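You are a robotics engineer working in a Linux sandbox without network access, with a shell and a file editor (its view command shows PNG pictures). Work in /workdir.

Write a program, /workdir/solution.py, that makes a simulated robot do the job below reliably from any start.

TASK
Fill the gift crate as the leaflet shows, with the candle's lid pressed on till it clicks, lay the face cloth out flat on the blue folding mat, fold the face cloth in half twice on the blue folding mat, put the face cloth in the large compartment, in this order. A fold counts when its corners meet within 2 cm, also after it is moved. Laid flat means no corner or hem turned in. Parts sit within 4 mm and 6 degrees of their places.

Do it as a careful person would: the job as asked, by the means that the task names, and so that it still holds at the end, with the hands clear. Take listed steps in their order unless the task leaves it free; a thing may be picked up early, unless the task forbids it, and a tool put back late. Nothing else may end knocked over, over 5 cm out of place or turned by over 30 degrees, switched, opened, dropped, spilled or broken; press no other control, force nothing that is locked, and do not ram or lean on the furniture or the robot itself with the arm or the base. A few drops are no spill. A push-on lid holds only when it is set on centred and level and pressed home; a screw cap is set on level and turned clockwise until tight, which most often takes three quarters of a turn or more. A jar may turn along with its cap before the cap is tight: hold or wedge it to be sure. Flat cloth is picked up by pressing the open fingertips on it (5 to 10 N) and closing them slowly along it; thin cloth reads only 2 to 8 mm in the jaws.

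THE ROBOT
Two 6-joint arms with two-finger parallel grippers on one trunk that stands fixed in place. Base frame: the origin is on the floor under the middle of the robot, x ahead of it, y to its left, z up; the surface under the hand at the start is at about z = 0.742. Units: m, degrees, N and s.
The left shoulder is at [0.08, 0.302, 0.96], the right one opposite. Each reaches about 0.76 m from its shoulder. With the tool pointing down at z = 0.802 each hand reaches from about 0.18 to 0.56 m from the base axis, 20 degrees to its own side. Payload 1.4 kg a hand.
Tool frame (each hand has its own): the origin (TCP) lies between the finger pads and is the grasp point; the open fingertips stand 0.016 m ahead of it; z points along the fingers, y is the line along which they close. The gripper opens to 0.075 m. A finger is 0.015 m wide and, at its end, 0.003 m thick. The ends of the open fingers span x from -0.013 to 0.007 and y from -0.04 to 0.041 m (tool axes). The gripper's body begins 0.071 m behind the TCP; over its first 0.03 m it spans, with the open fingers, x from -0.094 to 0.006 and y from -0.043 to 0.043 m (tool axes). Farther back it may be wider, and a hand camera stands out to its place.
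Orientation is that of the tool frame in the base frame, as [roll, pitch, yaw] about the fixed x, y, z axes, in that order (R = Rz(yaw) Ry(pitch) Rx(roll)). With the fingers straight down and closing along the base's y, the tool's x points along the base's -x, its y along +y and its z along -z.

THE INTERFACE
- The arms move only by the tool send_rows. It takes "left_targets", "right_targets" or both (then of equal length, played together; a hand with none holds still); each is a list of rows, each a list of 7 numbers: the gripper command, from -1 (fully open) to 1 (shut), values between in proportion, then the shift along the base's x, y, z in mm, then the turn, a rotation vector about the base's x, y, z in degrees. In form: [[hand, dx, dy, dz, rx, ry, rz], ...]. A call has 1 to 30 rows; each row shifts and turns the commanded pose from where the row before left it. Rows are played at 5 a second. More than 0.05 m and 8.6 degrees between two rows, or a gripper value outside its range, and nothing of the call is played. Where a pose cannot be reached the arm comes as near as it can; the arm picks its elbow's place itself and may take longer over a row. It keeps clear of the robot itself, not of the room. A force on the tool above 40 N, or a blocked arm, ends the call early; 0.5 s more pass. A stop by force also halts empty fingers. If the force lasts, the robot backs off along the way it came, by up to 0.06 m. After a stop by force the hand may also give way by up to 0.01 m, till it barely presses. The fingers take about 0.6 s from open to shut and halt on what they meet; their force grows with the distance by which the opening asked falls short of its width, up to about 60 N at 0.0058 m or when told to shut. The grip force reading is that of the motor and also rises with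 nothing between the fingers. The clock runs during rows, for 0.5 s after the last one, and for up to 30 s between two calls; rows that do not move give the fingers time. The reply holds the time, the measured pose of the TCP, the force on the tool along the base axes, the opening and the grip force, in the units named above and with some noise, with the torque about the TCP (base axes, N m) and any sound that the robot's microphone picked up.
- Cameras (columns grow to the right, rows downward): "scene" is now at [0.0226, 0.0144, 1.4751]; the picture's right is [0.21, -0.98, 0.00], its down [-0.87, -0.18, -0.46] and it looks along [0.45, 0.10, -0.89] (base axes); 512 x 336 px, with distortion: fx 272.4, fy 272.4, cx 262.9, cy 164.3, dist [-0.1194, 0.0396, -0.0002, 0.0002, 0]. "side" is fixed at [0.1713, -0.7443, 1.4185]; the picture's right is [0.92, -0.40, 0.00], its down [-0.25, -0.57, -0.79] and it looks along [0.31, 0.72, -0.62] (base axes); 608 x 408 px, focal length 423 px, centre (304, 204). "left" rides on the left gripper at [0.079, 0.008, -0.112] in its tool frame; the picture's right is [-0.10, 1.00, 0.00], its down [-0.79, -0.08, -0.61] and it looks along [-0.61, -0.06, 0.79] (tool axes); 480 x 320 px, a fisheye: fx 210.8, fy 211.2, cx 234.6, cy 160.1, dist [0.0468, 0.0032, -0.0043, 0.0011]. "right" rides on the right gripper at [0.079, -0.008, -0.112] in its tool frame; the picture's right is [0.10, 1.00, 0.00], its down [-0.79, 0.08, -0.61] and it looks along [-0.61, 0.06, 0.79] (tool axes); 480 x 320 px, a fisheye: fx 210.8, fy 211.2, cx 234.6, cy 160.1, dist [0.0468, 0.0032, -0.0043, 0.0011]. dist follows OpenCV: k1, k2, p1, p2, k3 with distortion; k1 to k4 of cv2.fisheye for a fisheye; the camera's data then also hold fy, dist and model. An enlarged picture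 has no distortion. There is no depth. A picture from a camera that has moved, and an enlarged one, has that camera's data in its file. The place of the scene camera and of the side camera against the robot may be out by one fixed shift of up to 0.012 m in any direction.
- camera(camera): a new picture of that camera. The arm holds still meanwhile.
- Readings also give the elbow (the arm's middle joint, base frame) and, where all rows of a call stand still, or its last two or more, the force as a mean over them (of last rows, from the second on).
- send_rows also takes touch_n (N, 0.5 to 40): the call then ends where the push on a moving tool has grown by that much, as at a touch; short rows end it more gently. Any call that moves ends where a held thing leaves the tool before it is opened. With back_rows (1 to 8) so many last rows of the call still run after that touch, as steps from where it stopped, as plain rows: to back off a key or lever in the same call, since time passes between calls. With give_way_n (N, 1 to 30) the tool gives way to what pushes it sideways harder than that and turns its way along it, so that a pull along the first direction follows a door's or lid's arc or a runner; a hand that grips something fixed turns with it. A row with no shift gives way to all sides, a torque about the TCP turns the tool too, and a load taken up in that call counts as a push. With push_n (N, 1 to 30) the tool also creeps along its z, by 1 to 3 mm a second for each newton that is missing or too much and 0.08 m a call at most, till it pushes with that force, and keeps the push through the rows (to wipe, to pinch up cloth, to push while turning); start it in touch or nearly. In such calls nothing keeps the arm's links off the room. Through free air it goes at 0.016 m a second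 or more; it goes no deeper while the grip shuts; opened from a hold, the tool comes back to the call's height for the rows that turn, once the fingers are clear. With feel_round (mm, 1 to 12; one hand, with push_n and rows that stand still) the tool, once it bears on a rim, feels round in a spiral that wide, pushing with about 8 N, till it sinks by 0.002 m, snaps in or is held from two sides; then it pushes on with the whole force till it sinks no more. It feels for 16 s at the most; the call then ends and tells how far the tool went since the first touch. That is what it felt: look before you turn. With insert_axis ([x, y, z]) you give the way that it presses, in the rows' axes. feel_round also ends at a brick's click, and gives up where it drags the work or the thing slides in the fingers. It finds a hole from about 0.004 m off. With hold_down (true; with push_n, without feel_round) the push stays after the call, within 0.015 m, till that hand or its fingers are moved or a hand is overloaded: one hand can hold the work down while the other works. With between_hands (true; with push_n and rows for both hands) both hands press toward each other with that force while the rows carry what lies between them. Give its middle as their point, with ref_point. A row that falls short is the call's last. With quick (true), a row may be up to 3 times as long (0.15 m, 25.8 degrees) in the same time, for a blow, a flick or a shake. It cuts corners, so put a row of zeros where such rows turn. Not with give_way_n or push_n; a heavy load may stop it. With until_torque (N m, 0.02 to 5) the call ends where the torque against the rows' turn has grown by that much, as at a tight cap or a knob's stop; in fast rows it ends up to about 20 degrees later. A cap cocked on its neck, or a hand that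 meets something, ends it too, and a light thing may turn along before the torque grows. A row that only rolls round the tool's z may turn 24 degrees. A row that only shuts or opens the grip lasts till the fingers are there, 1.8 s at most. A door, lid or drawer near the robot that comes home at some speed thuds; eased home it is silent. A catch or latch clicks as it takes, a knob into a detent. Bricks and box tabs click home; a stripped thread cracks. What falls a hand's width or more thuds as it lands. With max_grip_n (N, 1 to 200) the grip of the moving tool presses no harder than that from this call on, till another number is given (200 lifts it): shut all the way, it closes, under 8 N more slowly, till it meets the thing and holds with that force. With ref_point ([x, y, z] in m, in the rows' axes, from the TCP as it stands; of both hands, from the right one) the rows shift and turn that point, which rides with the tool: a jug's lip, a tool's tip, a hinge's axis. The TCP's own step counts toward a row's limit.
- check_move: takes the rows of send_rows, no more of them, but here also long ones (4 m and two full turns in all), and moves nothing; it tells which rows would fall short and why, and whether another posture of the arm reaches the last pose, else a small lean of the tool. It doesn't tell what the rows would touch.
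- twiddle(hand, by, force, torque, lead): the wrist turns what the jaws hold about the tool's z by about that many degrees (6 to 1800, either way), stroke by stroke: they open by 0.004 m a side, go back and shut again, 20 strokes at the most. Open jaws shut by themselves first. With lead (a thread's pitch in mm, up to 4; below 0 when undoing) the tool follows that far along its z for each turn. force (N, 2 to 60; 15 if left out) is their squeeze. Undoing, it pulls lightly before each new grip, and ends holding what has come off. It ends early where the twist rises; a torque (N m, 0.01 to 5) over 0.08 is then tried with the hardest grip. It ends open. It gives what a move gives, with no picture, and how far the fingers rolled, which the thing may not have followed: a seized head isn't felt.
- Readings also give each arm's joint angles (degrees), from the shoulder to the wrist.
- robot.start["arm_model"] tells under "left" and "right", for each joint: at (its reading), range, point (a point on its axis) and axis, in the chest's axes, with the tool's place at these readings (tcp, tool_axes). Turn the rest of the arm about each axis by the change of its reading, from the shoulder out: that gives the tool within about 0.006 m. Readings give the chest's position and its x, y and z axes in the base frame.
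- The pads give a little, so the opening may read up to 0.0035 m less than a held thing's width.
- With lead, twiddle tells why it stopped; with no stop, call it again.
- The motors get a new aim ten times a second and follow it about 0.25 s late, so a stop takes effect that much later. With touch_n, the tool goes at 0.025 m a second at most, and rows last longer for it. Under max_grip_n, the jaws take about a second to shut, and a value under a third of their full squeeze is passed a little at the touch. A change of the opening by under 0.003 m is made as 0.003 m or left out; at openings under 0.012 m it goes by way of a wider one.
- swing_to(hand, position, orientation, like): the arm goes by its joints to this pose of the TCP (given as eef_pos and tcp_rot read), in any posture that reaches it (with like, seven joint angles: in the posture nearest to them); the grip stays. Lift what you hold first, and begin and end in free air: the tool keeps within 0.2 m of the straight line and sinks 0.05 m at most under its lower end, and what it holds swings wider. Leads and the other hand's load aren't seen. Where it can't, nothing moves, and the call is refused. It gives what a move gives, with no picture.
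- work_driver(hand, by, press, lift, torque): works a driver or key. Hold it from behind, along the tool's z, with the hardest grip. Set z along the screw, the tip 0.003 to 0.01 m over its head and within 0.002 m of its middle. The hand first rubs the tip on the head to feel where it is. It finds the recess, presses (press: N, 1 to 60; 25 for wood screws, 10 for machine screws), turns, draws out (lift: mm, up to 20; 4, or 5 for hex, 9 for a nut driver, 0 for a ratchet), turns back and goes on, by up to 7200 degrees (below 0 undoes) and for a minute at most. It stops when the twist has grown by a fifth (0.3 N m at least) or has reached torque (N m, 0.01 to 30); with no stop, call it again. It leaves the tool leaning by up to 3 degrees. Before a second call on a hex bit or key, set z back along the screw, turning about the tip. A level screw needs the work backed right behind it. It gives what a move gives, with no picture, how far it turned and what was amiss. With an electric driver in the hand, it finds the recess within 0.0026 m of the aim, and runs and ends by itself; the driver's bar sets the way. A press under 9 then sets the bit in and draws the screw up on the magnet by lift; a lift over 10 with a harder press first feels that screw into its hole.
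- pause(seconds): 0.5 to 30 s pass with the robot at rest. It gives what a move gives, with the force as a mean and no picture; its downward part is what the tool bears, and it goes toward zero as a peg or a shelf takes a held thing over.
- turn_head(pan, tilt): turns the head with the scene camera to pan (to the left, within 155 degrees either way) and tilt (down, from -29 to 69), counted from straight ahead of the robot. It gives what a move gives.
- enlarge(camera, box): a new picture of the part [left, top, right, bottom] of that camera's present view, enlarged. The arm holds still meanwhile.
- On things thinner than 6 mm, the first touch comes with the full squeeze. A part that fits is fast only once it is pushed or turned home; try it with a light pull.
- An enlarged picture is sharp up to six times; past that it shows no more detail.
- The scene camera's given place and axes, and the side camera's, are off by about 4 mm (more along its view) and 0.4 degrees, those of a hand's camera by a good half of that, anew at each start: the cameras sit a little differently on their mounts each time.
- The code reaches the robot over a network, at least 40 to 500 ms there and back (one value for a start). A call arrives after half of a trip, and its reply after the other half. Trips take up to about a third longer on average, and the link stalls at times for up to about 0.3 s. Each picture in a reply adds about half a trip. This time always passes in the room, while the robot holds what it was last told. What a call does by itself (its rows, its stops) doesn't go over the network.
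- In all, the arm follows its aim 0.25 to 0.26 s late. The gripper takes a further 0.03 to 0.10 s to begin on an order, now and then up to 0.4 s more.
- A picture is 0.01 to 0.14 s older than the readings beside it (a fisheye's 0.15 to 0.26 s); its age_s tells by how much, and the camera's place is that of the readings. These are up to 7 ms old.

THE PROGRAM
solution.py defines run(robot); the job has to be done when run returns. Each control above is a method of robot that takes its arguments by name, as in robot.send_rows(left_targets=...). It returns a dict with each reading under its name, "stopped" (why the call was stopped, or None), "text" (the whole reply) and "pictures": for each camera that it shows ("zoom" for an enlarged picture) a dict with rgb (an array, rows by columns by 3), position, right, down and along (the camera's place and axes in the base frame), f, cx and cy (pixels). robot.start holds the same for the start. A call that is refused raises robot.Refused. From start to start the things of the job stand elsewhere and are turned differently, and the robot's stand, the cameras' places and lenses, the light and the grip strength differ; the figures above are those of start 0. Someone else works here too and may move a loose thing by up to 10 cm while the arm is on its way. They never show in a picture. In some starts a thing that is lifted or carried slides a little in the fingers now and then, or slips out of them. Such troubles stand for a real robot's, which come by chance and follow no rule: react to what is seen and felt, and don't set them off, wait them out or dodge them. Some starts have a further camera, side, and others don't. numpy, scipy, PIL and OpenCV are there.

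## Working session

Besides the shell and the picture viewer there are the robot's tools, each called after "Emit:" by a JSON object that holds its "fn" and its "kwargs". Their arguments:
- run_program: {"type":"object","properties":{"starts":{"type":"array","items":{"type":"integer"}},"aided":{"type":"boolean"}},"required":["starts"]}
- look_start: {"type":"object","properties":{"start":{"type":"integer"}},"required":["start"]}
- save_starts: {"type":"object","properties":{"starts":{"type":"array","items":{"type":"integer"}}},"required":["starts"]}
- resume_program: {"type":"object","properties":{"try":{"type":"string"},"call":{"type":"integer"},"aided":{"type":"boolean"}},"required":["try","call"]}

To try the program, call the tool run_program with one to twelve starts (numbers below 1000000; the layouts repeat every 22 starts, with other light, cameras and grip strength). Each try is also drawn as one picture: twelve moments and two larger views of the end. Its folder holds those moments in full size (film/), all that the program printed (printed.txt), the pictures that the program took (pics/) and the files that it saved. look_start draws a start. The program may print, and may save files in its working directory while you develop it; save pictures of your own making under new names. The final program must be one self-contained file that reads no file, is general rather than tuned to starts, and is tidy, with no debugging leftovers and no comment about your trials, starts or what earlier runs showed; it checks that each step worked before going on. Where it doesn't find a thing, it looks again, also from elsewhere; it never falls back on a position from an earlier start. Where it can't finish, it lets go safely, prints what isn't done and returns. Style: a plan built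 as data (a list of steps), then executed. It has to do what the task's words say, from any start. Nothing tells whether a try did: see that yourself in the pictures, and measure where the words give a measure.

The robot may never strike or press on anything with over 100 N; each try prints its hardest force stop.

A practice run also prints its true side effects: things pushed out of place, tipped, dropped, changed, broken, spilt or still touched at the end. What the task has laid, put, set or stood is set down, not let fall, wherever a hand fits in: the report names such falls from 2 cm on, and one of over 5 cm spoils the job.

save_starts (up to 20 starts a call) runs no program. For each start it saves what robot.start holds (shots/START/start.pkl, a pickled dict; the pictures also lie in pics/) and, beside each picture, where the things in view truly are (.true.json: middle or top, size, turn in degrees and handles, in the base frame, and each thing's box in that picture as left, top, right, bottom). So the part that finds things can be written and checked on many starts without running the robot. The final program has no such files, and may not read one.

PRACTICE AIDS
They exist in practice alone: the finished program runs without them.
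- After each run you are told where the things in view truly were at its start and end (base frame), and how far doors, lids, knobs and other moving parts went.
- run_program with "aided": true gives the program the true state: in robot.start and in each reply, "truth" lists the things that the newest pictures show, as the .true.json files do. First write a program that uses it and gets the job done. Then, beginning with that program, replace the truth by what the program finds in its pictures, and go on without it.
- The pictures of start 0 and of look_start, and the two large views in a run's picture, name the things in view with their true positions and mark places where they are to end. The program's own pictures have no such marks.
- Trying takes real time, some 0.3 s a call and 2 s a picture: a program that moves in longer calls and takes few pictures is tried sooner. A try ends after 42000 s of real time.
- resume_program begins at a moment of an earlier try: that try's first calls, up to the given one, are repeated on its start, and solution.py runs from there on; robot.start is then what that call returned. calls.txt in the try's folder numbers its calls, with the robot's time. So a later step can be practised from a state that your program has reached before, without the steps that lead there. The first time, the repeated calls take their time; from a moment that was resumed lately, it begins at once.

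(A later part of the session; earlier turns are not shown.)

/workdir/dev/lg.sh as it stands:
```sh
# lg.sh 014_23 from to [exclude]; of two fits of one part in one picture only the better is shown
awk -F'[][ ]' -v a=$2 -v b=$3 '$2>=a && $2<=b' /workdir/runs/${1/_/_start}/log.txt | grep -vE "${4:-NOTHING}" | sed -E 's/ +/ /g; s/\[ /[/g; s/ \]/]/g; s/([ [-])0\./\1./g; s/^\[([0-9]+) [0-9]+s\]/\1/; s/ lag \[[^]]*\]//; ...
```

```bash
cd /workdir && ls runs/030_start354 | head -40 && python3 dev/show.py 2 1 030_354:236-237 && cat dev/instr.py | head -120
```

```text
calls.pkl
calls.txt
film
film.png
lags.txt
log.txt
outlines.pkl
pics
printed.txt
solution.py
state_121.pkl
state_161.pkl
state_190.pkl
state_221.pkl
state_23.pkl
state_44.pkl
state_94.pkl
tracks.pkl
2
"""dev logging by monkeypatching"""
from rig import *
NAMES={'crate':'gift crate','divider':'crate divider','insert':'cork insert','shower gel':'shower gel bottle','lotion':'lotion bottle','lip balm':'lip balm stick','bath salts':'bath salts jar','candle':'travel candle','lid':'candle lid'}
def instrument(S,rec,ctx):
    log=rec.log; S.print=lambda *a:log('PRINT',*a); tf=open('tracks.pkl','wb')
    mm=lambda v:(np.asarray(v)*1000).round(1)
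    def verr(part,pose):
        t=rec.truth.get(NAMES[part.name]); b=ctx.get('bench')
        if t is None or b is None: return ''
        off=np.array(rec.truth['blue folding mat']['top']); p=b.mat.local(pose(part.middle))+off
        y='' if part.round else ' yaw %.1f'%S.wrap(pose.yaw-b.mat.yaw-t['yaw']-90*(part.name=='crate'),180)
        return 'err %s%s lean %.1f/%s'%(mm(p-t['centre']),y,pose.lean,t['tilt'])
    tr=S.track
    def track(view,part,guess,unc,others=()):
        s=tr(view,part,guess,unc,others)
        if not ctx.get('quiet'):
            log('   track',part.name,'q %.2f'%s.quality,'moved',mm(s.pose(part.middle)-guess(part.middle)),'%.1f°'%guess.angle_to(s.pose),verr(part,s.pose))
            pickle.dump(dict(n=getattr(view,'n',None),cam=getattr(view,'cam',None),gains=getattr(view,'g',1),view=(view.pose.p,view.pose.R),part=part.name,guess=(guess.p,guess.R),unc=unc,pose=(s.pose.p,s.pose.R),q=s.quality,others={o.name:(o.pose.p,o.pose.R) for o in others if o.pose is not None}),tf); tf.flush()
        return s
    S.track=track
    sp=S.spot
    def spot(view,part,others,upright):
        ctx['quiet']=1; s=sp(view,part,others,upright); ctx['quiet']=0
        if s and s.quality>.4: log('   spot',part.name,'q %.2f'%s.quality,verr(part,s.pose))
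        return s
    S.spot=spot
    def safe(hook,*a,**k):
        try: hook and hook(*a,**k)
        except Exception as e: log('HOOKERR',repr(e))
    def wrapm(cls,name,pre=None,post=None):
        f=getattr(cls,name)
        def g(self,*a,**k):
            safe(pre,self,*a,**k)
            r=f(self,*a,**k)
            safe(post,r,self,*a,**k)
            return r
        setattr(cls,name,g)
    def tag(v,self,camera,*a,**k): v.n=rec.n; v.cam=camera; v.g=self.gains[camera]
    wrapm(S.Rig,'look',post=tag)
    def st(r,self,arm,pose,*a,**k):
        pose=pose[-1] if isinstance(pose,list) else pose
        log('   guide',arm.hand[0],'z %.4f off'%pose.p[2],mm(arm.pose.p-pose.p),np.degrees(S.rotvec(arm.pose.R@pose.R.T)).round(1),'F',arm.force.round(),'o',arm.opening)
    wrapm(S.Rig,'guide',post=st)
    wrapm(S.Rig,'grip',post=lambda r,self,w,*a,**k:log('   grip',{h:(round(float(x),4),self.arms[h].opening,self.reply.get(h+'_grasp_force')) for h,x in w.items()}))
    def lag(r,self,t,*a,**k):
        for h in t: a=self.arms[h]; log('   travel',h[0],t[h].p.round(3),'m %.1f'%a.margin(t[h]),'lag',np.degrees(a.chain.inverse(a.command)[0]-a.chain.inverse(a.reading)[0]).round(2),'o',a.opening)
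    wrapm(S.Bench,'travel',post=lag)
    def att(T): return 'hd %.0f tilt %.0f'%(S.bearing(np.cross(T.R[:,1],S.UP)),np.degrees(np.arctan2(-T.R[2,0],-T.R[2,2])))
    wrapm(S.Packer,'pick',pre=lambda self,part,c:log(' PICK',part.name,c.arm.hand,att(part.pose@c.grip),'->',att(c.place@c.grip),'tip',mm(c.hold.tool(S.TIP)),'w',c.hold.width,'final',c.final))
    for n in('seat','set_down','free_hands','let_go','press'): wrapm(S.Packer,n,pre=lambda *a,n=n,**k:log(' '+n.upper()))
    def rel(r,self,arm,place,lee,host=None):
        if host: o=self.goal(arm.load).inv()@arm.load.pose; log('   rel',mm(self.goal(arm.load).R@o.p),'lean %.1f'%o.lean,'' if arm.load.round else 'yaw %.1f'%S.wrap(o.yaw,180))
    wrapm(S.Packer,'sight',post=rel)
    wrapm(S.Rig,'come_to_rest',pre=lambda self,a:print(a.hand[0],*a.sense,*np.degrees(a.lag).round(3),*np.degrees(a.sense*a.friction).round(3),*mm(a.pose.p-a.aim.p),file=open('lags.txt','a')))
    wrapm(S.Bench,'find',pre=lambda self,p,*a:log(' FIND',p.name))
    wrapm(S.Packer,'pack',pre=lambda self,n:log('PACK',n),post=lambda r,self,n:log('HOME',n,mm((self.goal(self.parts[n]).inv()@self.parts[n].pose).p),{k:v for k,v in rec.truth.get(NAMES[n],{}).items() if k not in('name','size','box')}))
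    ps=S.plan_slide
    def plan_slide(part,*a):
        r=ps(part,*a)
        if r: log(' SLIDE',part.name,r[0].hand,mm(part.pose.local(r[1](S.TIP))),r[1].R[:,2].round(2),mm(r[2]),'to',r[3].p.round(3),round(r[3].yaw))
        return r
    S.plan_slide=plan_slide
    return wrapm
```

View /workdir/view/a.png

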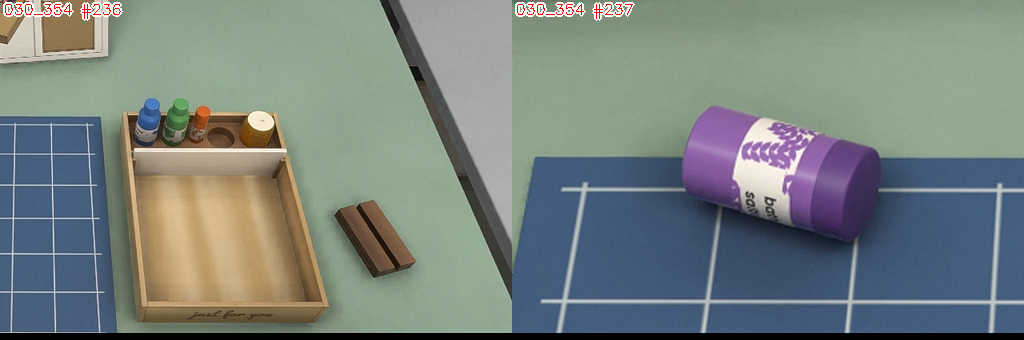

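```bash
cd /workdir && cat dev/slips.py | head -40; grep -l "lean 90.0/90" runs/*/log.txt | tr '\n' ' '; echo; for f in $(grep -l "lean 90.0/90" runs/*/log.txt); do echo $f $(grep "spot.*lean 90.0/90" $f | head -1 | cut -c1-70); done; cat dev/data.py | head -60; sed -n 1,60p dev/mock.py
```

```text
from rig import *
import re
from instr import NAMES
for d in sorted(glob.glob('/workdir/runs/0[1-9]*_start*')):
    if not os.path.exists(d+'/log.txt') or d.split('/')[-1]<(sys.argv[1] if len(sys.argv)>1 else '012'): continue
    L=open(d+'/log.txt').read()
    if 'left the tool' not in L: continue
    cur=None; ev=[]; picks=0
    for l in L.split('\n'):
        m=re.match(r'\[(\d+) (\d+)s\] +(\S+) ?(.*)',l)
        if not m: continue
        if m[3]=='PACK': cur=m[4]
        if m[3] in('SPREAD','PERFORM'): cur='cloth'
        if m[3] in('PICK','PERFORM'): picks+=1
        if m[3]=='!' and 'left the tool' in l: ev.append([int(m[1]),cur,picks,re.search(r'row (\d+)',l)[1],None,None])
    if os.path.exists(d+'/calls.pkl'):
      f=open(d+'/calls.pkl','rb'); crate=None
      while True:
        try: n,k,r=pickle.load(f)
        except Exception: break
        T={t['name']:t for t in r.get('truth',[])}; crate=np.array(T['gift crate']['centre']) if 'gift crate' in T else crate
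        for e in ev:
            if r['n']==e[0]: h='left' if 'left hand' in r['stopped'] else 'right'; e[4]=h[0]+'%d'%(1000*(r[h+'_eef_pos'][2]-.74))
            if r['n']>e[0]+1 and e[5] is None and NAMES.get(e[1]) in T and r['pictures']: t=T[NAMES[e[1]]]; e[5]='%s t%d'%(((np.array(t['centre'])-[*crate[:2],.74])*1000).round().astype(int).tolist(),t['tilt'])
    print(d.split('/')[-1].replace('start',''),picks,'picks:','; '.join('%s #%d row %s %s > %s'%tuple(e[1:]) for e in ev))
runs/014_start27/log.txt runs/015_start22/log.txt runs/015_start24/log.txt runs/017_start63/log.txt runs/017_start89/log.txt runs/022_start267/log.txt runs/022_start276/log.txt runs/030_start354/log.txt runs/030_start363/log.txt 
runs/014_start27/log.txt [143 210s] spot lotion True q 0.78 err [-0. 0.5 -0. ] lean 90.0/9
runs/015_start22/log.txt [136 173s] spot bath salts True q 0.58 err [ 1. 1. -2.2] lean 90
runs/015_start24/log.txt [222 315s] spot candle True q 0.70 err [ 1.1 0.2 -2.5] lean 90.0/9
runs/017_start63/log.txt [223 364s] spot bath salts True q 0.56 err [-1.7 11.2 -2.3] lean 90
runs/017_start89/log.txt [124 222s] spot lotion True q 0.56 err [ 5. -5.1 -2. ] lean 90.0/9
runs/022_start267/log.txt [225 334s] spot bath salts q 0.68 err [ 2. -0. -2.2] lean 90.0/90
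runs/022_start276/log.txt [149 194s] spot lip balm q 0.62 err [ 2.5 -1.3 -2.6] lean 90.0/90
runs/030_start354/log.txt [236 392s] spot bath salts q 0.64 err [ 2.1 0.1 -2.2] lean 90.0/90
runs/030_start363/log.txt [231 330s] spot bath salts q 0.60 err [ 0.7 -0.1 -1.9] lean 90.0/90
import sys; sys.path.insert(0,'/workdir/dev')
from exp2 import *
import json
def survey(s):
    rec=Replay('/workdir/runs/006_start%d'%s); g,mat=setup(rec); V={}
    for i in range(3,34):
        name,k,r=rec.C[i]
        if r['pictures']:
            V[i]=g.place_camera(k['camera'],View(list(unpack(r)['pictures'].values())[0],g.gains[k['camera']])); V[i].cam=k['camera']
    return g,mat,V,rec.truth
def layout(i):
    T={}
    for f in glob.glob(f'/workdir/shots/{i}/pics/*.true.json'):
        j=json.load(open(f))
        for t in (j if isinstance(j,list) else j['things']): T[t['name']]=t
    return T
def rect(v,O,U,V,ur,vr,s,step=10):
    u,w=np.meshgrid(np.arange(ur[0]*s,ur[1]*s)/s,np.arange(vr[0]*s,vr[1]*s)/s)
    px=v.project(O+u[...,None]*U/1000+w[...,None]*V/1000).astype(np.float32)
    im=(np.clip(cv2.remap(v.rgb,px[...,0],px[...,1],cv2.INTER_CUBIC),0,1)*255).astype(np.uint8)
    for x in range(ur[0],ur[1]):
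        if x%step==0:
            cv2.putText(im,str(x),(int((x-ur[0])*s)-8,10),0,.35,(255,0,0))
            for y in range(vr[0],vr[1]):
                if y%step==0: cv2.drawMarker(im,(int((x-ur[0])*s),int((y-vr[0])*s)),(255,0,0),0,5); cv2.putText(im,str(y),(0,int((y-vr[0])*s)+3),0,.35,(255,0,0))
    return im
def save(rows,f='/workdir/view/a.png'):
    R=[]
    for r in rows:
        h=max(i.shape[0] for i in r); R.append(np.hstack([np.pad(i,((0,h-i.shape[0]),(0,4),(0,0))) for i in r]))
    w=max(i.shape[1] for i in R); cv2.imwrite(f,np.vstack([np.pad(i,((0,4),(0,w-i.shape[1]),(0,0))) for i in R])[...,::-1])
NAMES={'crate':'gift crate','divider':'crate divider','insert':'cork insert','shower gel':'shower gel bottle','lotion':'lotion bottle','lip balm':'lip balm stick','bath salts':'bath salts jar','candle':'travel candle','lid':'candle lid'}
def true_pose(T,n):
    t=T[NAMES[n]]; return level(at_height(t['centre'],t['foot_top_z'][0]),t['yaw']+90*(n=='crate'))
def overlay(v,part,pose,others=(),im=None):
    if im is None: im=(np.clip(v.rgb,0,1)*255).astype(np.uint8).copy()
    others=[o for o in others if o is not part and o.pose is not None]
    p,_=part.edges(pose,v.pose.p,others); u=v.project(p); u=u[v.contains(u,4)&~v.lookup(v.fingers,u)]
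    sl,gaps=edge_profiles(v,part,pose,others,np.zeros((6,6)))
    if sl is None: return im
    for (x,y),g in zip(u,gaps[:,gaps.shape[1]//2]): cv2.circle(im,(int(x*8+.5),int(y*8+.5)),6,(0,255,255) if abs(g)<1.3 else (255,0,0),-1,cv2.LINE_AA,3)
    return im
"""kinematic dry run with perfect perception"""
import sys; sys.path.insert(0,'/workdir/dev')
from instr import *
import json
from scipy.spatial.transform import Rotation as Rot
def layout(i):
    T={}
    for f in glob.glob(f'/workdir/shots/{i}/pics/*.true.json'):
        for t in json.load(open(f))['things']: T[t['name']]=t
    return T
class Mock:
    Refused=RuntimeError
    def __init__(s,S,i,verbose):
        s.S=S; s.start=pickle.load(open(f'/workdir/shots/{i}/start.pkl','rb')); s.n=0; s.clock=0; s.truth={}; s.v=verbose; s.i=i
        s.P={h:S.read_pose(s.start,h) for h in S.HANDS}; s.o={h:.075 for h in S.HANDS}; s.stop={h:0 for h in S.HANDS}; s.worst=1
    def log(s,*a):
        t=' '.join(str(x) for x in a)
        if s.v or any(k in t for k in('SLIDE','PRINT','HIT')): print(s.i,'[%d %.0f]'%(s.n,s.clock),t)
    def reply(s):
        r=dict(stopped=None,text=s.__dict__.pop('snd',''),pictures={})
        for h,P in s.P.items(): r.update({h+'_eef_pos':P.p,h+'_tcp_rot':Rot.from_matrix(P.R).as_euler('xyz',True),h+'_opening':s.o[h],h+'_wrist_force':[0,0,0],h+'_joint angles':0})
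        return r
    def send_rows(s,**k):
        S=s.S; s.n+=1
        for h in S.HANDS:
            for r in k.get(h+'_targets',[]):
                assert S.norm(np.array(r[1:4]))<=50 and S.norm(np.array(r[4:]))<=8.6,r
                s.P[h]=S.Pose(s.P[h].p+np.array(r[1:4])/1000,S.rotation(np.radians(r[4:]))@s.P[h].R); s.o[h]=max((1-r[0])*.0375,s.stop[h])
                a=s.b.arms[h]; T=a.pose_at(a.chain.inverse(s.P[h])[0])
                for t in s.b.things(a.load):
                    f,b=S.hand_clearance(a,S.stack([T]),s.o[h],[t]); l=S.gaps_to([t],(T@a.held)(a.load.hull),0).min() if a.load and t.name!=S.FITS[a.load.name].host and t.name not in('holder','candle') else 1
                    if min(f[0]+.007*(s.o[h]<.001),b[0],l)<-.0025: s.log('HIT',h,t.name,f,b,l)
        s.clock+=.5+.2*max(len(k.get(h+'_targets',[])) for h in S.HANDS)
        if 'push_n' in k: s.snd='heard: snap'
        if 'feel_round' in k: s.P['right']=s.P['right'].raised(-.008)
        return s.reply()
    def swing_to(s,**k): return s.reply()
    pause=swing_to
def dry(i,verbose=False,shift=0):
    S=load(); T=layout(i); m=Mock(S,i,verbose); b=m.b=S.Bench(m); os.chdir('/tmp')
    for a in b.arms.values(): a.errors[9]=shift/1000; a.errors[3]=np.radians(shift/4.4)
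    S.GEAR_PLAY[:]=0
    for a in b.arms.values(): a.friction*=0
    S.track=lambda v,p,g,u,o=():S.Sighting(g,1.,100)
    S.Rig.look=lambda *a,**k:types.SimpleNamespace(pose=S.Pose())
    w=instrument(S,m,{}); b.mat=S.level(T['blue folding mat']['top'])
    w(S.Packer,'pick',pre=lambda self,p,c:m.stop.__setitem__(c.arm.hand,c.hold.width))
    w(S.Packer,'let_go',post=lambda r,self,a:m.stop.__setitem__(a.hand,0))
    for n,p in b.parts.items(): t=T[NAMES[n]]; p.pose=S.level(S.at_height(t['centre'],t['foot_top_z'][0]),t['yaw']+90*(n=='crate'))
    b.fixtures['holder'].pose=b.parts['divider'].pose.at_height(.74); b.fixtures['heap'].pose=S.level(S.at_height(T['face cloth']['centre'],.74))
    b.fixtures['leaflet'].pose=S.level(b.mat([.29+.08*(i==19),0,0]))@S.Pose(R=S.about(S.EY,15))
    b.rig.move(S.PARKED); k=S.Packer(b); t=time.process_time()
    try:
        for n in('divider','insert','lip balm','lotion','shower gel','candle','bath salts','lid'): k.pack(n)
    except S.Failed as e: print('FAILED',e)
    print(i,'clock %.0f cpu %.1f'%(m.clock,time.process_time()-t))
if __name__=='__main__':
    if len(sys.argv)>2: dry(int(sys.argv[2]),True,float(sys.argv[1]))
    else:
        for i in eval(os.environ.get('L','range(22)')): dry(i,False,float(sys.argv[1]))
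```

```bash
cd /workdir && sed -n 1,150p src/c_parts.py
```

```text
# ---------------------------------------------------------------- the parts

@dataclass
class Solid:
    """A box or an upright cylinder in its part's frame."""
    centre: np.ndarray
    half: np.ndarray
    round: bool

    def distance(self, points):
        off = np.abs(points - self.centre)
        off = np.stack([norm(off[..., :2]), off[..., 2]], -1) - self.half[1:] if self.round else off - self.half
        return norm(np.maximum(off, 0)) + np.minimum(off.max(-1), 0)

    def blocks(self, points, ends):
        """Whether the lines from the points to their ends pass through it."""
        start, step, half = points - self.centre, ends - points + 1e-12, self.half - 0.0004
        enter, leave = np.sort([(-half - start) / step, (half - start) / step], 0)
        if self.round:
            speed = norm(step[:, :2])
            nearest = -dot(start[:, :2], step[:, :2]) / speed ** 2
            miss = norm(start[:, :2] + nearest[:, None] * step[:, :2])
            within = np.sqrt(np.maximum(half[0] ** 2 - miss ** 2, 0)) / speed
            enter[:, 0], leave[:, 0] = nearest - within, nearest + within
        return np.maximum(enter.max(1), 0) < np.minimum(leave.min(1), 1)

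    def rim(self, end, spacing, ease=0.0):
        """Points round its top (end = 1) or bottom (end = -1), each with the edge's direction."""
        if self.round:
            angle = np.linspace(0, 2 * np.pi, int(2 * np.pi * self.half[0] / spacing) + 4, endpoint=False)
            out = np.c_[np.cos(angle), np.sin(angle), 0 * angle]
            return np.c_[self.centre + (out + end * UP) * (self.half - ease), np.cross(UP, out)]
        return np.concatenate([self.line((sign * out + end * UP) * self.half, along, spacing)
                               for out, along in ((EX, EY), (EY, EX)) for sign in (-1, 1)])

    def line(self, middle, along, spacing):
        count = int(2 * (self.half @ along) / spacing) + 6
        shares = (np.arange(count)[:, None] + 0.5) * 2 / count - 1
        return np.c_[self.centre + middle + shares * along * self.half, np.tile(along, (count, 1))]

    def sides(self, eye, spacing):
        """Points on its upright edges, or on the outline of its round wall as the eye sees it."""
        if self.round:
            toward = at_height(eye - self.centre, 0)
            angle = np.degrees(np.arccos(min(self.half[0] / norm(toward), 1)))
            middles = [direction(bearing(toward) + sign * angle) for sign in (-1, 1)]
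        else:
            middles = [a * EX + b * EY for a in (-1, 1) for b in (-1, 1)]
        return np.concatenate([self.line(middle * self.half, UP, spacing) for middle in middles])


def box(x, y, z, is_round=False):
    """A solid from its spans in millimetres; a single number is a half width."""
    low, high = np.transpose([span if np.ndim(span) else (-span, span) for span in (x, y, z)]) / 1000
    return Solid((low + high) / 2, np.abs(high - low) / 2, is_round)


def cylinder(radius, z, x=0.0):
    return box((x - radius, x + radius), radius, z, True)


def rings(radius, *heights):
    """Solids whose top edges are the borders of a label or a cap."""
    return [cylinder(radius, (0, z)) for z in heights]


@dataclass(eq=False)
class Part:
    """A rigid thing. Its frame stands at the middle of its foot.

    `drawn` are the solids whose edges show in pictures, `rims` those of which only the top edge shows.
    """
    name: str
    colour: str
    solids: list
    drawn: list = None
    rims: list = ()
    holes: list = ()
    pose: Pose = None
    seated_in: "Part" = None

    def __post_init__(self):
        self.drawn = self.drawn or self.solids
        self.round = self.solids[0].round
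        self.half = np.max([solid.centre + solid.half for solid in self.solids], 0) * (1, 1, 0.5)
        self.height = 2 * self.half[2]
        self.middle = UP * self.half[2]
        self.hull = np.concatenate([solid.rim(end, 0.008) for solid in self.drawn for end in (-1, 1)])[:, :3]

    def distance(self, points):
        local = self.pose.local(points)
        return np.max([np.min([solid.distance(local) for solid in self.solids], 0)]
                      + [-hole.distance(local) for hole in self.holes], 0)

    def resting(self, spot, turn):
        """Its pose when it rests on the spot, turned so."""
        return Pose(spot - at_height(turn @ self.middle, (self.hull @ turn[2]).min()), turn)

    def shows_yaw(self, pose):
        return not self.round or abs(pose.R[2, 2]) < 0.9

    def blocks(self, pose, points, ends):
        points, ends = pose.local(points), pose.local(ends)
        return np.any([solid.blocks(points, ends) for solid in self.solids], 0)

    def edges(self, pose, eye, others=(), shift=0.0):
        """Points on the edges that the eye sees, and their directions. The other things are taken to be off by the shift."""
        spacing = norm(self.half) / 30
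        ease = 0.0003 * self.round
        outline = np.concatenate([solid.rim(end, spacing, ease) for solid in self.drawn for end in (-1, 1)]
                                 + [solid.sides(pose.local(eye), spacing) for solid in self.drawn])
        if self.round:
            points = pose(outline[:, :3])
            outline = outline[~self.blocks(pose, points, 2 * points - eye)]
        edges = np.concatenate([outline] + [solid.rim(1, spacing) for solid in self.rims])
        points = pose(edges[:, :3])
        hidden = self.blocks(pose, points, eye)
        for other in others:
            hidden |= other.blocks(other.pose.shifted(shift), points, eye)
        return points[~hidden], edges[~hidden, 3:] @ pose.R.T


HOLDER_FLOOR = 0.005
CRATE_FLOOR = 0.006
COMPARTMENT = np.array([-0.034, 0, 0])

# for each item: its hole's place along the insert, and the hole's radius, in millimetres
HOLES = {"shower gel": (-74.2, 14.8), "lotion": (-38.6, 14.8), "lip balm": (-8.0, 9.8),
         "bath salts": (25.6, 17.8), "candle": (69.2, 19.8)}


def make_parts():
    bottle = [cylinder(14, (0, 60)), cylinder(9.3, (68, 82))]
    shoulder = [cylinder(13.9, (50, 64)), cylinder(11.5, (60, 69))]
    candle = [cylinder(19, (0, 36))]
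    walls = [solid for s in (-1, 1) for solid in (
        box((s * 131, s * 137), 102, (0, 46)), box(137, (s * 96, s * 102), (0, 46)),
        box((58.5, 62.5), (s * 91, s * 97), (0, 46)), box((69.5, 73.5), (s * 91, s * 97), (0, 46)))]
    return {part.name: part for part in (
        Part("crate", "wood", walls + [box(137, 102, (0, 6))], [box(137, 102, (0, 46))], [box(131, 96, (6, 46))]),
        Part("divider", "white", [box(95, 3, (0, 52))]),
        Part("insert", "cork", [box(94.5, 26, (0, 26))],
             rims=[cylinder(radius, (12, 26), x) for x, radius in HOLES.values()],
             holes=[cylinder(radius, (12, 60), x) for x, radius in HOLES.values()]),
        Part("shower gel", "blue", bottle + shoulder, bottle, rings(14, 21.5, 45.7)),
        Part("lotion", "green", bottle + shoulder, bottle, rings(14, 21.5, 45.7)),
        Part("lip balm", "orange", [cylinder(9, (0, 68))], rims=rings(9, 19.3, 41.5, 49.5)),
        Part("bath salts", "purple", [cylinder(17, (0, 62))], rims=rings(17, 20.1, 42, 49.8)),
```

```bash
cd /workdir/dev && timeout 500 python3 slips.py 014 2>&1 | grep -v "picks: cloth[^;]*$" | cut -c1-330
```

```text
014_27 6 picks: lotion #6 row 4 l168 > [225, 657, 14] t90
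014_29 2 picks: divider #2 row 2 r131 > [100, -5, 30] t91
015_24 14 picks: candle #10 row 8 l68 > [139, 532, 22] t0; candle #12 row 5 r167 > [-109, 266, 21] t90
015_27 12 picks: insert #2 row 5 r155 > [276, -111, 13] t0
017_49 13 picks: insert #2 row 30 r48 > [-12, 367, 15] t0
017_54 17 picks: shower gel #8 row 9 l78 > [16, 329, 16] t90
017_63 18 picks: insert #2 row 4 r105 > [216, 137, 13] t0; bath salts #14 row 6 r200 > [-85, 302, 19] t90
017_86 3 picks: insert #3 row 5 r100 > [102, 1, 19] t0
017_89 23 picks: insert #2 row 23 r141 > [-96, 369, 15] t0; lotion #11 row 9 r207 > [-63, 303, 16] t90; bath salts #19 row 9 r203 > [-56, 300, 19] t90
022_266 20 picks: lip balm #6 row 8 r136 > [12, 189, 36] t0
022_267 23 picks: bath salts #12 row 9 r188 > [117, 182, 19] t90; bath salts #14 row 9 r87 > [-67, 214, 19] t90; bath salts #15 row 10 r84 > [-57, 206, 19] t90
022_276 10 picks: lip balm #6 row 10 r131 > [73, 156, 11] t90
030_354 13 picks: bath salts #13 row 9 l94 > [144, 372, 19] t90
030_363 21 picks: insert #2 row 4 r129 > [245, -117, 13] t0; bath salts #13 row 5 r207 > [16, 282, 19] t90
```

```bash
cd /workdir && grep -n "def attitude" -A8 src/a_geom.py && grep -n "def resting_poses" -A14 src/c_parts.py && grep -n "def half_turns" -A10 src/c_parts.py && sed -n 150,160p src/c_parts.py && cat src/d_rig.py
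```

```text
74:def attitude(heading, tilt=0.0, roll=0.0):
75-    """Tool axes with the fingers down, then tilted toward the heading and rolled about themselves."""
76-    return about(UP, heading) @ about(EY, -tilt) @ np.diag([-1.0, 1.0, -1.0]) @ about(UP, roll)
77-
78-
79-class Pose:
80-    """A rigid placement, or an array of them. pose @ pose chains two, pose(points) places points."""
81-
82-    def __init__(self, p=(0, 0, 0), R=None):
253:def resting_poses(part, fallen):
254-    """The ways in which the part may stand or lie on the table, with its middle over the origin."""
255-    if fallen:
256-        return [part.resting(UP * TABLE_Z, about(UP, yaw) @ about(EX, 90)) for yaw in range(0, 360, 12 if part.round else 8)]
257-    yaws = {"crate": range(-30, 31, 5), "divider": range(-90, 90, 6), "insert": range(-90, 90, 9)}
258-    return [level(UP * (TABLE_Z + HOLDER_FLOOR * (part.name == "divider")), yaw) for yaw in yaws.get(part.name, [0])]
259-
260-
261-def half_turns(part, pose, upright):
262-    """The pose, and the other poses that give the part about the same outline."""
263-    axes = {"crate": [], "divider": [], "lid": [], "insert": [UP, EX, EY]}.get(part.name, [EY])
264-    poses = [pose] + [displaced(part, pose, np.r_[0, 0, 0, np.pi * pose.R @ axis]) for axis in axes]
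265-    return [pose for pose in poses if pose.lean < 45 or not upright]
266-
267-
261:def half_turns(part, pose, upright):
262-    """The pose, and the other poses that give the part about the same outline."""
263-    axes = {"crate": [], "divider": [], "lid": [], "insert": [UP, EX, EY]}.get(part.name, [EY])
264-    poses = [pose] + [displaced(part, pose, np.r_[0, 0, 0, np.pi * pose.R @ axis]) for axis in axes]
265-    return [pose for pose in poses if pose.lean < 45 or not upright]
266-
267-
268-def rough_poses(view, part, others, fallen):
269-    """Poses at which the part's outline fits a patch of its colour, best first."""
270-    mask = view.mask(part.colour) & ~view.mask("table")
271-    for other in others:
        Part("bath salts", "purple", [cylinder(17, (0, 62))], rims=rings(17, 20.1, 42, 49.8)),
        Part("candle", "gold", candle + [cylinder(17.6, (30, 44))], candle, [cylinder(16.4, (40, 44))]),
        Part("lid", "gold", [cylinder(19.6, (0, 12.7))]))}


# ---------------------------------------------------------------- finding parts in pictures

@dataclass
class Sighting:
    """A fitted pose, the share of the part's visible edge points that bear it out, and how many there are."""
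    pose: Pose


# ---------------------------------------------------------------- the robot

FULL_OPENING = 0.075

# how far friction keeps each motor behind its command, and how far the play in its gears keeps the link behind that
FRICTION_LAG = np.radians([0.07, 0.3, 0.22, 0.62, 0.45, 0.55])
GEAR_PLAY = np.radians([0.14, 0.11, 0.06, 0.05, 0.10, 0.09])


def read_pose(reply, hand):
    roll, pitch, yaw = reply[hand + "_tcp_rot"]
    return Pose(reply[hand + "_eef_pos"], about(UP, yaw) @ about(EY, pitch) @ about(EX, roll))


class Arm:
    """One arm: its readings, its standing command, its load, and the map from readings to true poses.

    The map has zero errors of the joints, sag of the pitch joints under the hand's weight,
    a shift of the arm's base, and the seat of the hand camera.
    """

    PRIOR = np.r_[np.radians([0.7, 0.7, 0.7, 4, 1.5, 4]), 0.01, 0.01, 0.04,
                  [0.015] * 3, [0.004] * 3, np.radians([0.3] * 3)]
    USUAL = np.r_[np.zeros(8), 0.055, np.zeros(9)]

    def __init__(self, hand, start):
        self.hand = hand
        self.chain = Chain(start["arm_model"][hand], np.array(start["chest position"]))
        self.update(start)
        self.sense = np.zeros(6, int)
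        self.friction = FRICTION_LAG.copy()
        self.restart(self.reading, adrift=False)
        self.width = FULL_OPENING
        self.load = self.held = None
        self.lens = View(start["pictures"][hand])
        self.nominal_mount = self.reading.inv() @ self.lens.reported
        self.errors = self.USUAL.copy()
        self.sightings = []

    def update(self, reply):
        self.reading = read_pose(reply, self.hand)
        self.opening = reply[self.hand + "_opening"]
        self.force = np.array(reply.get(self.hand + "_mean force", reply[self.hand + "_wrist_force"]))

    def restart(self, command, adrift):
        """Takes the robot's standing command to be this pose; adrift, that is only roughly so."""
        self.command, self.adrift = command, adrift
        self.wanted = self.chain.inverse(command)[0] - self.sense * GEAR_PLAY

    def _bend(self, q, errors):
        pose, points, axes = self.chain.frames(q)
        levers = np.cross(axes[1:4], pose((-0.04, 0, -0.13)) - points[1:4]) @ -UP
        return errors[:6] + np.r_[0, errors[6:9] * (levers - (0.35, 0.25, 0.07)), 0, 0]

    def _true(self, q, errors):
        return self.chain.forward(q + self._bend(q, errors)).shifted(errors[9:12])

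    def pose_at(self, q):
        """The true pose of the tool at these joint angles."""
        return self._true(q, self.errors)

    def joints_for(self, pose):
        """Joint angles that bring the tool truly to the pose, or near it, and the margin left in degrees."""
        q, margin = self.chain.inverse(pose.shifted(-self.errors[9:12]), self.errors[:6])
        return self.chain.clip(q + self.errors[:6] - self._bend(q, self.errors)), margin

    def margin(self, poses):
        return self.chain.inverse(poses.shifted(-self.errors[9:12]), self.errors[:6])[1]

    def swing(self, a, b):
        """The most that a joint turns between two true poses, in degrees."""
        return np.degrees(np.abs(self.joints_for(a)[0] - self.joints_for(b)[0]).max())

    @property
    def joints(self):
        return self.chain.inverse(self.reading)[0] - self.sense * GEAR_PLAY

    @property
    def lag(self):
        return self.chain.inverse(self.command)[0] - self.chain.inverse(self.reading)[0]

    @property
    def pose(self):
        return self.pose_at(self.joints)

    @property
    def aim(self):
        return self.pose_at(self.wanted)

    @property
    def camera(self):
        return self.pose @ self.nominal_mount.nudged(self.errors[12:])

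    def learn(self, camera):
        """Refits the map with the camera's true pose at the present readings."""
        self.sightings.append((self.joints, camera))
        noise = np.repeat([0.0004, np.radians(0.09)], 3)

        def misfit(errors):
            back = self.nominal_mount.nudged(errors[12:]).inv()
            return np.concatenate([self._true(q, errors).twist_to(seen @ back) / noise for q, seen in self.sightings])

        self.errors = solve(misfit, self.PRIOR, self.errors, spread=6.0, rounds=3, usual=self.USUAL)

    def commands_for(self, poses):
        """Commands that take the tool through the true poses: each joint's leads it by its friction and play."""
        commands, reached = [], self.joints
        for pose in poses:
            self.wanted = self.joints_for(pose)[0]
            step = self.wanted - reached
            moving = (step * self.sense > 0) | (np.abs(step) > 0.2 * (FRICTION_LAG + GEAR_PLAY))
            self.sense = np.where(moving, np.sign(step), self.sense).astype(int)
            reached = np.where(moving, self.wanted, reached)
            commands.append(self.chain.forward(self.chain.clip(self.wanted + self.sense * (self.friction + GEAR_PLAY))))
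        return commands


class Rig:
    """Moves the arms to true poses and takes pictures with known camera poses."""

    def __init__(self, robot):
        self.robot = robot
        self.arms = {hand: Arm(hand, robot.start) for hand in HANDS}
        self.head = View(robot.start["pictures"]["scene"])
        self.head_seat = Pose()
        self.reply = robot.start
        self.snapped = False
        self.gains = dict.fromkeys(("scene",) + HANDS, 1.0)

    def call(self, control, **arguments):
        try:
            reply = getattr(self.robot, control)(**arguments)
        except self.robot.Refused as refusal:
            raise Failed(f"the robot refused {control}: {refusal}") from None
        if "left_eef_pos" in reply:
            self.reply = reply
            self.snapped |= "snap" in reply["text"] or "click" in reply["text"]
            for arm in self.arms.values():
                arm.update(reply)
        return reply

    def turn_head(self, pan, tilt):
        self.call("turn_head", pan=float(pan), tilt=float(tilt))
        self.head = self.look("scene")
        return self.head

    def balance(self, camera, view, table_points):
        gains = view.white_balance(table_points)
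        view.tint(gains)
        self.gains[camera] = self.gains[camera] * gains

    def place_camera(self, camera, view):
        view.pose = view.reported @ self.head_seat if camera == "scene" else self.arms[camera].camera
        return view

    def look(self, camera, at=None, margin=0.0):
        """A picture of the camera's whole view, or an enlarged one of the points `at` with a margin."""
        arm = self.arms.get(camera)
        if at is None:
            picture = self.call("camera", camera=camera)["pictures"][camera]
        else:
            lens, at = self.place_camera(camera, arm.lens if arm else self.head), np.atleast_2d(at)
            pixels, pad = lens.project(at), (margin * lens.focal[0] / norm(at - lens.pose.p))[:, None]
            low = np.clip((pixels - pad).min(0), 0, lens.size - 30)
            high = np.clip((pixels + pad).max(0), low + 30, lens.size)
            picture = self.call("enlarge", camera=camera, box=[int(x) for x in (*low, *high)])["pictures"]["zoom"]
        view = View(picture, self.gains[camera])
        if arm:
            arm.reading = view.reported @ arm.nominal_mount.inv()
        return self.place_camera(camera, view)

    def play(self, commands, rest=0, widths=None, **options):
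        """Sends each hand through a list of motor poses, its jaws going evenly to `widths`, then rests some rows.

        Returns why it stopped early, if it did.
        """
        rows = {}
        for hand, poses in commands.items():
            arm = self.arms[hand]
            ramp = np.linspace(arm.width, (widths or {}).get(hand, arm.width), len(poses) + 1)[1:]
            arm.width = (widths or {}).get(hand, arm.width)
            grips = np.clip(1 - 2 * np.r_[ramp, [arm.width] * rest] / FULL_OPENING, -1, 1)
            steps = [np.r_[(b.p - a.p) * 1000, np.degrees(rotvec(b.R @ a.R.T))]
                     for a, b in zip([arm.command] + poses, poses)] + [np.zeros(6)] * rest
            rows[hand + "_targets"] = np.c_[grips, steps]
        pieces = 1 + np.max([(norm(r[:, 1:4]) / 49, norm(r[:, 4:]) / 8.5) for r in rows.values()], (0, 1)).astype(int)
        rows = {key: np.repeat(np.c_[r[:, 0], r[:, 1:] / pieces[:, None]], pieces, 0).tolist() for key, r in rows.items()}
        for first in range(0, pieces.sum(), 30):
            reply = self.call("send_rows", **{key: r[first:first + 30] for key, r in rows.items()}, **options)
            stopped = reply["stopped"] or ("out of reach" if "out of reach" in reply["text"] else None)
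            if stopped or "push_n" in options:
                for hand in commands:
                    self.arms[hand].restart(self.arms[hand].reading, adrift=True)
                return stopped
        for hand, poses in commands.items():
            if poses:
                self.arms[hand].command = poses[-1]
        return None

    def move(self, paths, speed=0.23, ease=0, rows=1, **options):
        """Moves the hands together through their lists of true poses; returns why it stopped early, if it did.

        The end is drawn out over `ease` more rows, since joints that stop at speed swing past their aim and stick.
        """
        paths = {hand: [self.arms[hand].aim] + (path if isinstance(path, list) else [path])
                 for hand, path in paths.items()}
        poses = {hand: path[:1] for hand, path in paths.items()}
        for leg in range(1, max(len(path) for path in paths.values())):
            ends = {hand: (path[min(leg - 1, len(path) - 1)], path[min(leg, len(path) - 1)])
                    for hand, path in paths.items()}
            count = int(np.ceil(max(max(norm(b.p - a.p) / (0.2 * speed), a.angle_to(b) / min(8, 50 * speed),
                                        self.arms[hand].swing(a, b) / (80 * speed), rows) for hand, (a, b) in ends.items())))
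            for hand, (a, b) in ends.items():
                poses[hand] += [a.toward(b, i / count) for i in range(1, count + 1)]
        for way in poses.values() if ease else ():
            end = way[-1]
            for i in range(max(1, len(way) - 3), len(way)):
                way[i] = way[i - 1].toward(way[i], 0.7)
            way += [end.toward(way[-1], (i / ease) ** 2.5) for i in reversed(range(ease))]
        return self.play({hand: self.arms[hand].commands_for(way[1:]) for hand, way in poses.items()}, **options)

    def come_to_rest(self, arm):
        """In free air, waits for the joints to catch up. Where they stop tells of their friction and of the command's drift."""
        if (np.abs(arm.lag) > FRICTION_LAG + 0.025).any():
            self.call("pause", seconds=0.7)
        surplus = np.clip(arm.lag - arm.sense * arm.friction, -0.02, 0.02)
        arm.friction += 0.12 * arm.sense * np.clip(surplus, -0.003, 0.003)
        q = arm.chain.inverse(arm.command)[0]
        arm.command = arm.chain.forward(q - 0.3 * surplus) @ arm.chain.forward(q).inv() @ arm.command

    def guide(self, arm, path, speed=0.1, **options):
        """Moves one hand, which must not be stopped on its way."""
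        stopped = self.move({arm.hand: path}, speed, **options)
        if stopped:
            raise Failed(f"the {arm.hand} hand was stopped: {stopped}")

    def take_bearings(self, arm):
        """In free air, fixes a standing command that a stop or a push has left unknown."""
        if arm.adrift:
            hand, before = arm.hand, self.reply
            self.call("swing_to", hand=hand, position=before[hand + "_eef_pos"], orientation=before[hand + "_tcp_rot"],
                      like=before[hand + "_joint angles"])
            arm.restart(read_pose(before, hand), adrift=False)

    def grip(self, widths, rows=1, **options):
        return self.play({hand: [] for hand in widths}, rows, widths, **options)
```

```bash
cd /workdir && bash dev/lg.sh 030_365 225 330 "crate q|insert q" | head -150
```

```text
225 grip {'left': (0.0, .0332, 34.6)}
225 SET_DOWN
226 travel l [.425 -.073 .821] m 51.3 o .0332
227 bath salts q .70 [1.6 -1.1 .7] 1.0° err [-2 -.1 1] lean .5/0
227 bath salts q .70 [1.6 -1.1 .7] 1.0° err [-2 -.1 1] lean .5/0
228 l z .8001 off [-1 1.3 1.5] [.1 .2 ] F [-3 4 10] o .0332
228 LET_GO
229 grip {'left': (0.0492, .0493, .1)}
230 l z .8275 off [1.1 -1.6 1] [-.7 -.7 ] F [ - -2] o .0493
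230 PICK bath salts right hd 30 tilt 50 -> hd -1 tilt 50 tip [5.5  53] w .034 final True
231 travel r [.421 -.075 .838] m 44.3 o .049
232 bath salts q .80 [.4 1.7 -.6] .1° err [-1.7 1.1 .4] lean .1/0
233 r z .8070 off [.9 -.5 .4] [  -.1] F [-1  ] o .049
234 grip {'right': (0.0, .0329, 36.1)}
234 SEAT
235 travel r [.617 -.428 .858] m 14.7 o .0329
236 bath salts q .85 [.8 1.3 -.6] .9° err [-.5 -.4 1.2] lean 17.8/18
236 bath salts q .82 [1 1.3 -.8] .9° err [-.2 -.5 1] lean 17.8/18
236 rel [-1.9 2.8 35.2] lean 17.8 
237 r z .8460 off [1 -.1 .4] [.1 -.1 -.1] F [ - 1] o .0329
238 bath salts q .87 [.1 -.1 -.1] .0° err [-.6 -.3 .5] lean 17.8/18
238 bath salts q .87 [- - ] .0° err [-.7 -.2 .5] lean 17.9/18
238 rel [-.7 -.4 24.8] lean 17.8 
239 r z .8293 off [-1.5 1 -3.2] [.1 .9 -.1] F [4 -1 -2] o .0329
240 bath salts q .79 [-1.7 - .3] .9° err [-2.3 -1 -1.1] lean 1.7/1
240 bath salts q .78 [-1.9 - .3] .9° err [-2.5 -1 -1] lean 1.8/1
240 rel [-1.8 .6 2.8] lean 1.7 
241 r z .8215 off [-2.1 -.1 .3] [.3 .8 -.1] F [-5 1 6] o .0329
242 bath salts q .78 [  ] .1° err [-2.3 -.5 -1.1] lean .7/1
242 bath salts q .78 [.1  ] .1° err [-2.3 -.5 -1.1] lean .7/1
242 rel [-1.2 .2 -1.3] lean .7 
242 LET_GO
243 grip {'right': (0.0389, .0387, .1)}
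244 r z .8408 off [3.3 -1.2 2.5] [-.3 -1.1 -.1] F [-  -1] o .0387
248 bath salts q .83 [-.8 1.8 1.7] .7° err [-1.8 1.2 1.7] lean .7/0
248 bath salts q .84 [.8 2.4 2.3] .1° err [-1.4 .9 1.2] lean .8/0
248 HOME bath salts [-  1.2] {'centre': [.6, -.417, .789], 'yaw': 176.0, 'tilt': 0, 'foot_top_z': [.758, .82]}
248 CHECKPOINT 248
248 PACK lid
248 SLIDE lid right [14.2 2 13] [.78 .25 -.57] [- -60 ] to [.724 -.147 .74] 0
249 travel r [.726 -.086 .791] m 9.3 o .0
250 lid q .80 [-4.5 -.7 -1.2] .4° err [-4.7  -.8] lean .4/0
251 r z .7601 off [2.4 .2 2.3] [.1 -.4 .1] F [-5 -3 2] o .0
252 r z .7481 off [.3 -1.4 -1.9] [- .2 -.2] F [4 2 -2] o .0
253 r z .7951 off [.7 -.2 .5] [.3 -.3 .3] F [5 1 -2] o .0
253 FIND lid
255 lid q .19 [-3.2 8.9 -.2] .0° err [-4.2 -44.4 .1] lean .0/0
256 lid q .87 [4.6 -5.5 1.9] .0° err [-1.1 .5 1.1] lean .4/0
259 spot lid q .95 err [-.5 .5 .4] lean .0/0
260 lid q .84 [-1.5 .1 1.6] .0° err [-1.9 .6 2.1] lean .0/0
260 SLIDE lid right [14.2 1.9 13] [.83 .25 -.5] [- -60 ] to [.724 -.153 .741] 0
261 travel r [.726 -.092 .792] m 11.8 o .0
262 lid q .77 [-4.1 .4 -3.8] .4° err [-5.1 .9 -2.7] lean .8/0
263 r z .7583 off [.6 -.1 1.7] [- -.3 -] F [-5 -2 2] o .0
264 r z .7463 off [1.3 1.7 .1] [.4 -.4 .7] F [4 2 -2] o .0
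265 r z .7933 off [.4 -.8 -1.5] [- -.2 .1] F [4 1 -2] o .0
265 FIND lid
267 lid q .19 [-4.1 1.1 -.2] .0° err [-3.9 -41.4 .9] lean .4/0
268 lid q .20 [3.2 -6 .2] .0° err [-.9 11.9 -2.5] lean .8/0
271 spot lid q .95 err [-.2 .4 .4] lean .0/0
272 lid q .84 [-1.5 .1 1.6] .0° err [-1.7 .5 2] lean .0/0
272 PICK lid right hd 20 tilt 55 -> hd 30 tilt 55 tip [6.5  6.5] w .039200000000000006 final False
273 travel r [.719 -.111 .789] m 3.1 o .0555
274 lid q .78 [-1.8 .6 -2] .7° err [-3.5 1.1 -] lean .7/0
275 r z .7568 off [2 -.1 2.1] [.1 -.3 .1] F [-2 - 1] o .0555
276 grip {'right': (0.0, .0378, 34.7)}
276 SET_DOWN
277 travel r [.424 -.075 .782] m 38.0 o .0378
278 lid q .82 [1 1.8 1.7] 5.9° err [-4.3 1.9 -1.9] lean 6.0/5
278 lid q .88 [2.2 2.4 1.6] 6.3° err [-3 2.5 -2] lean 6.4/5
279 r z .7601 off [.6 -.2 .4] [-.2 -.3 -.1] F [-1 -1 2] o .0378
279 LET_GO
280 grip {'right': (0.0538, .0539, .1)}
281 r z .7763 off [1.4 -.4 .1] [.2 -.6 .1] F [1  -1] o .0539
281 PICK lid right hd 30 tilt 30 -> hd -61 tilt 30 tip [1.7  4] w .039200000000000006 final True
282 travel r [.423 -.076 .79] m 56.7 o .0539
283 lid q .80 [1 .5 1.3] .4° err [-3.4 1.3 1.5] lean .6/0
284 r z .7612 off [1.3 - .7] [ - -.2] F [ -1 1] o .0539
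285 grip {'right': (0.0, .0378, 35.4)}
285 SEAT
286 travel r [.593 -.469 .843] m 28.1 o .0378
287 lid q .85 [1.6 -1 .6] 1.0° err [-.6 1.4 1.1] lean 12.9/12
287 lid q .85 [1.6 -1.1 .5] 1.0° err [-.6 1.3 1] lean 13.0/12
287 candle q .71 [1.2 -.2 1.9] .1° err [.3 .6 1.4] lean .1/1
287 rel [-1.5 -1.4 30] lean 13.0 
287 PRINT lid: the lid has shifted too far in the jaws
287 FREE_HANDS
289 SET_DOWN
290 travel r [.422 -.077 .779] m 56.5 o .0378
291 lid q .88 [.1  -.1] .1° err [-1.2 .3 1.5] lean .2/1
291 lid q .88 [.1  -.1] .1° err [-1.2 .3 1.5] lean .2/1
292 r z .7591 off [-1.3 -1.9 1.2] [-.2 .4 -.3] F [-3 -1 7] o .0378
292 LET_GO
293 grip {'right': (0.0538, .0539, .2)}
294 r z .7796 off [1.4 -.7 -1] [.2 -.4 -.2] F [-1 - -1] o .0539
294 FIND crate
296 FIND lid
297 lid q .68 [.6 -1.4 1.3] .0° err [-.7 .7 2.2] lean .4/0
298 lid q .24 [2.6 -.4 -.1] .0° err [180.8 -392.6 53.9] lean .1/0
301 spot lid q .65 err [1.7 .1 -1.9] lean .0/0
302 lid q .71 [-.7  1.4] .0° err [1 .1 -.5] lean .0/0
302 PICK lid right hd 30 tilt 30 -> hd -61 tilt 30 tip [1.7  4] w .039200000000000006 final True
303 travel r [.424 -.079 .789] m 57.0 o .0539
304 lid q .80 [-3.4 1.7 2.2] .5° err [-2.4 1.7 1.6] lean .5/0
305 r z .7613 off [.7 -.3 -.2] [.1 - .1] F [-1 - 1] o .0539
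306 grip {'right': (0.0, .0378, 35.0)}
306 SEAT
307 travel r [.594 -.469 .842] m 28.1 o .0378
308 lid q .82 [1.8 -1.3 .1] 1.1° err [-.1 .7 .6] lean 12.9/12
308 lid q .82 [1.8 -1.4 .1] 1.2° err [-.1 .7 .6] lean 13.0/12
308 candle q .65 [1.3 -1.1 2] .1° err [.4 -.4 1.2] lean .1/1
308 candle q .77 [.7 -.1 2.4] 1.9° err [-.1 .7 1.5] lean 2.0/1
308 rel [-2.1 -2 27.4] lean 14.9 
308 PRINT lid: the lid has shifted too far in the jaws
308 FREE_HANDS
310 SET_DOWN
311 travel r [.422 -.077 .779] m 56.5 o .0378
312 lid q .89 [-.1 -.1 .1] .2° err [-.4 .4 1] lean .4/2
312 lid q .89 [-.1 -.1 .1] .2° err [-.4 .4 1.1] lean .4/2
313 r z .7587 off [-1.1 -1.3 1.3] [-.1 .6 -.2] F [-4 -3 9] o .0378
313 LET_GO
314 grip {'right': (0.0538, .0539, .1)}
315 r z .7798 off [.8 .1 -1.5] [-.1 -.1 .1] F [ - -1] o .0539
315 FIND crate
317 FIND lid
318 lid q .71 [.7 -1.3 1.2] .0° err [-.5 .3 2.4] lean .5/0
318 PICK lid right hd 28 tilt 29 -> hd -51 tilt 28 tip [1.7  4] w .039200000000000006 final True
319 travel r [.422 -.078 .792] m 56.5 o .0539
320 lid q .76 [-2.2 1.2 -.4] .6° err [-2.7 1.5 2] lean .1/0
321 r z .7617 off [.3 .1 1] [.1 -.2 -.2] F [ -2 1] o .0539
322 grip {'right': (0.0, .0378, 35.1)}
322 SEAT
323 travel r [.595 -.47 .843] m 28.1 o .0378
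324 lid q .85 [2.3 -1.2 -.3] 1.6° err [-.9 .4 .3] lean 11.4/10
324 lid q .86 [2.3 -1.3 -.4] 1.7° err [-.8 .3 .3] lean 11.4/10
324 candle q .80 [- -.6 2.1] .1° err [-.1 -.1 1.3] lean 1.8/1
324 rel [-1 -1.5 28.4] lean 13.2 
324 PRINT lid: the lid has shifted too far in the jaws
324 FREE_HANDS
326 SET_DOWN
327 travel r [.422 -.076 .782] m 54.4 o .0378
328 lid q .83 [.2 .1 -.1] .1° err [-.4 .9 .9] lean 1.8/3
328 lid q .83 [.2 .1 -.1] .1° err [-.4 .9 .8] lean 1.8/3
329 r z .7614 off [-1.4 -.6 1.1] [-.3 .1 .3] F [-3 -2 8] o .0378
329 LET_GO
330 grip {'right': (0.0538, .0539, .1)}
```

```bash
cd /workdir && grep -n "def save_state" -B2 -A40 dev/*.py | head -90; grep -c "shifted too far" runs/0[12-3]*/log.txt | grep -v ":0"
```

```text
dev/job.py-3-START=int(os.getcwd().split('start')[-1]) if 'start' in os.getcwd() else 0
dev/job.py-4-class Quit(BaseException): pass
dev/job.py:5:def save_state(rec,b,extra=None):
dev/job.py-6-    r=b.rig.robot; b.rig.robot=None
dev/job.py-7-    pickle.dump((b,extra,rec.truth,rec.n),open('state_%d.pkl'%rec.n,'wb')); b.rig.robot=r; rec.log('CHECKPOINT',rec.n)
dev/job.py-8-def begin(rec,seconds=1e9,troubles=99):
dev/job.py-9-    ctx={}; w=instrument(S,rec,ctx); t0=rec.clock; n=[0]
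dev/job.py-10-    def pr(*a):
dev/job.py-11-        rec.log('PRINT',*a); n[0]+=1
dev/job.py-12-        if n[0]>troubles: raise Quit
dev/job.py-13-    S.print=pr
dev/job.py-14-    def guard(*a,**k):
dev/job.py-15-        if rec.clock-t0>seconds: raise Quit
dev/job.py-16-    w(S.Rig,'call',pre=guard)
dev/job.py-17-    if rec.start['clock']>1:
dev/job.py-18-        b,extra=restore(rec); del b.robot; b.rig.robot=rec
dev/job.py-19-    else: b=S.Bench(rec)
dev/job.py-20-    ctx['bench']=b; rec.wrap=w; return b
dev/job.py-21-def trial(fn):
dev/job.py-22-    def f(rec):
dev/job.py-23-        try: fn(rec)
dev/job.py-24-        except Quit: rec.log('QUIT')
dev/job.py-25-    return guarded(f)
dev/job.py-26-ORDER=('divider','insert','lip balm','lotion','shower gel','candle','bath salts','lid')
runs/012_start35/log.txt:1
runs/014_start26/log.txt:1
runs/014_start27/log.txt:1
runs/014_start29/log.txt:3
runs/014_start35/log.txt:1
runs/014_start38/log.txt:1
runs/015_start32/log.txt:1
runs/015_start35/log.txt:1
runs/022_start276/log.txt:1
runs/022_start277/log.txt:1
runs/030_start365/log.txt:6
```

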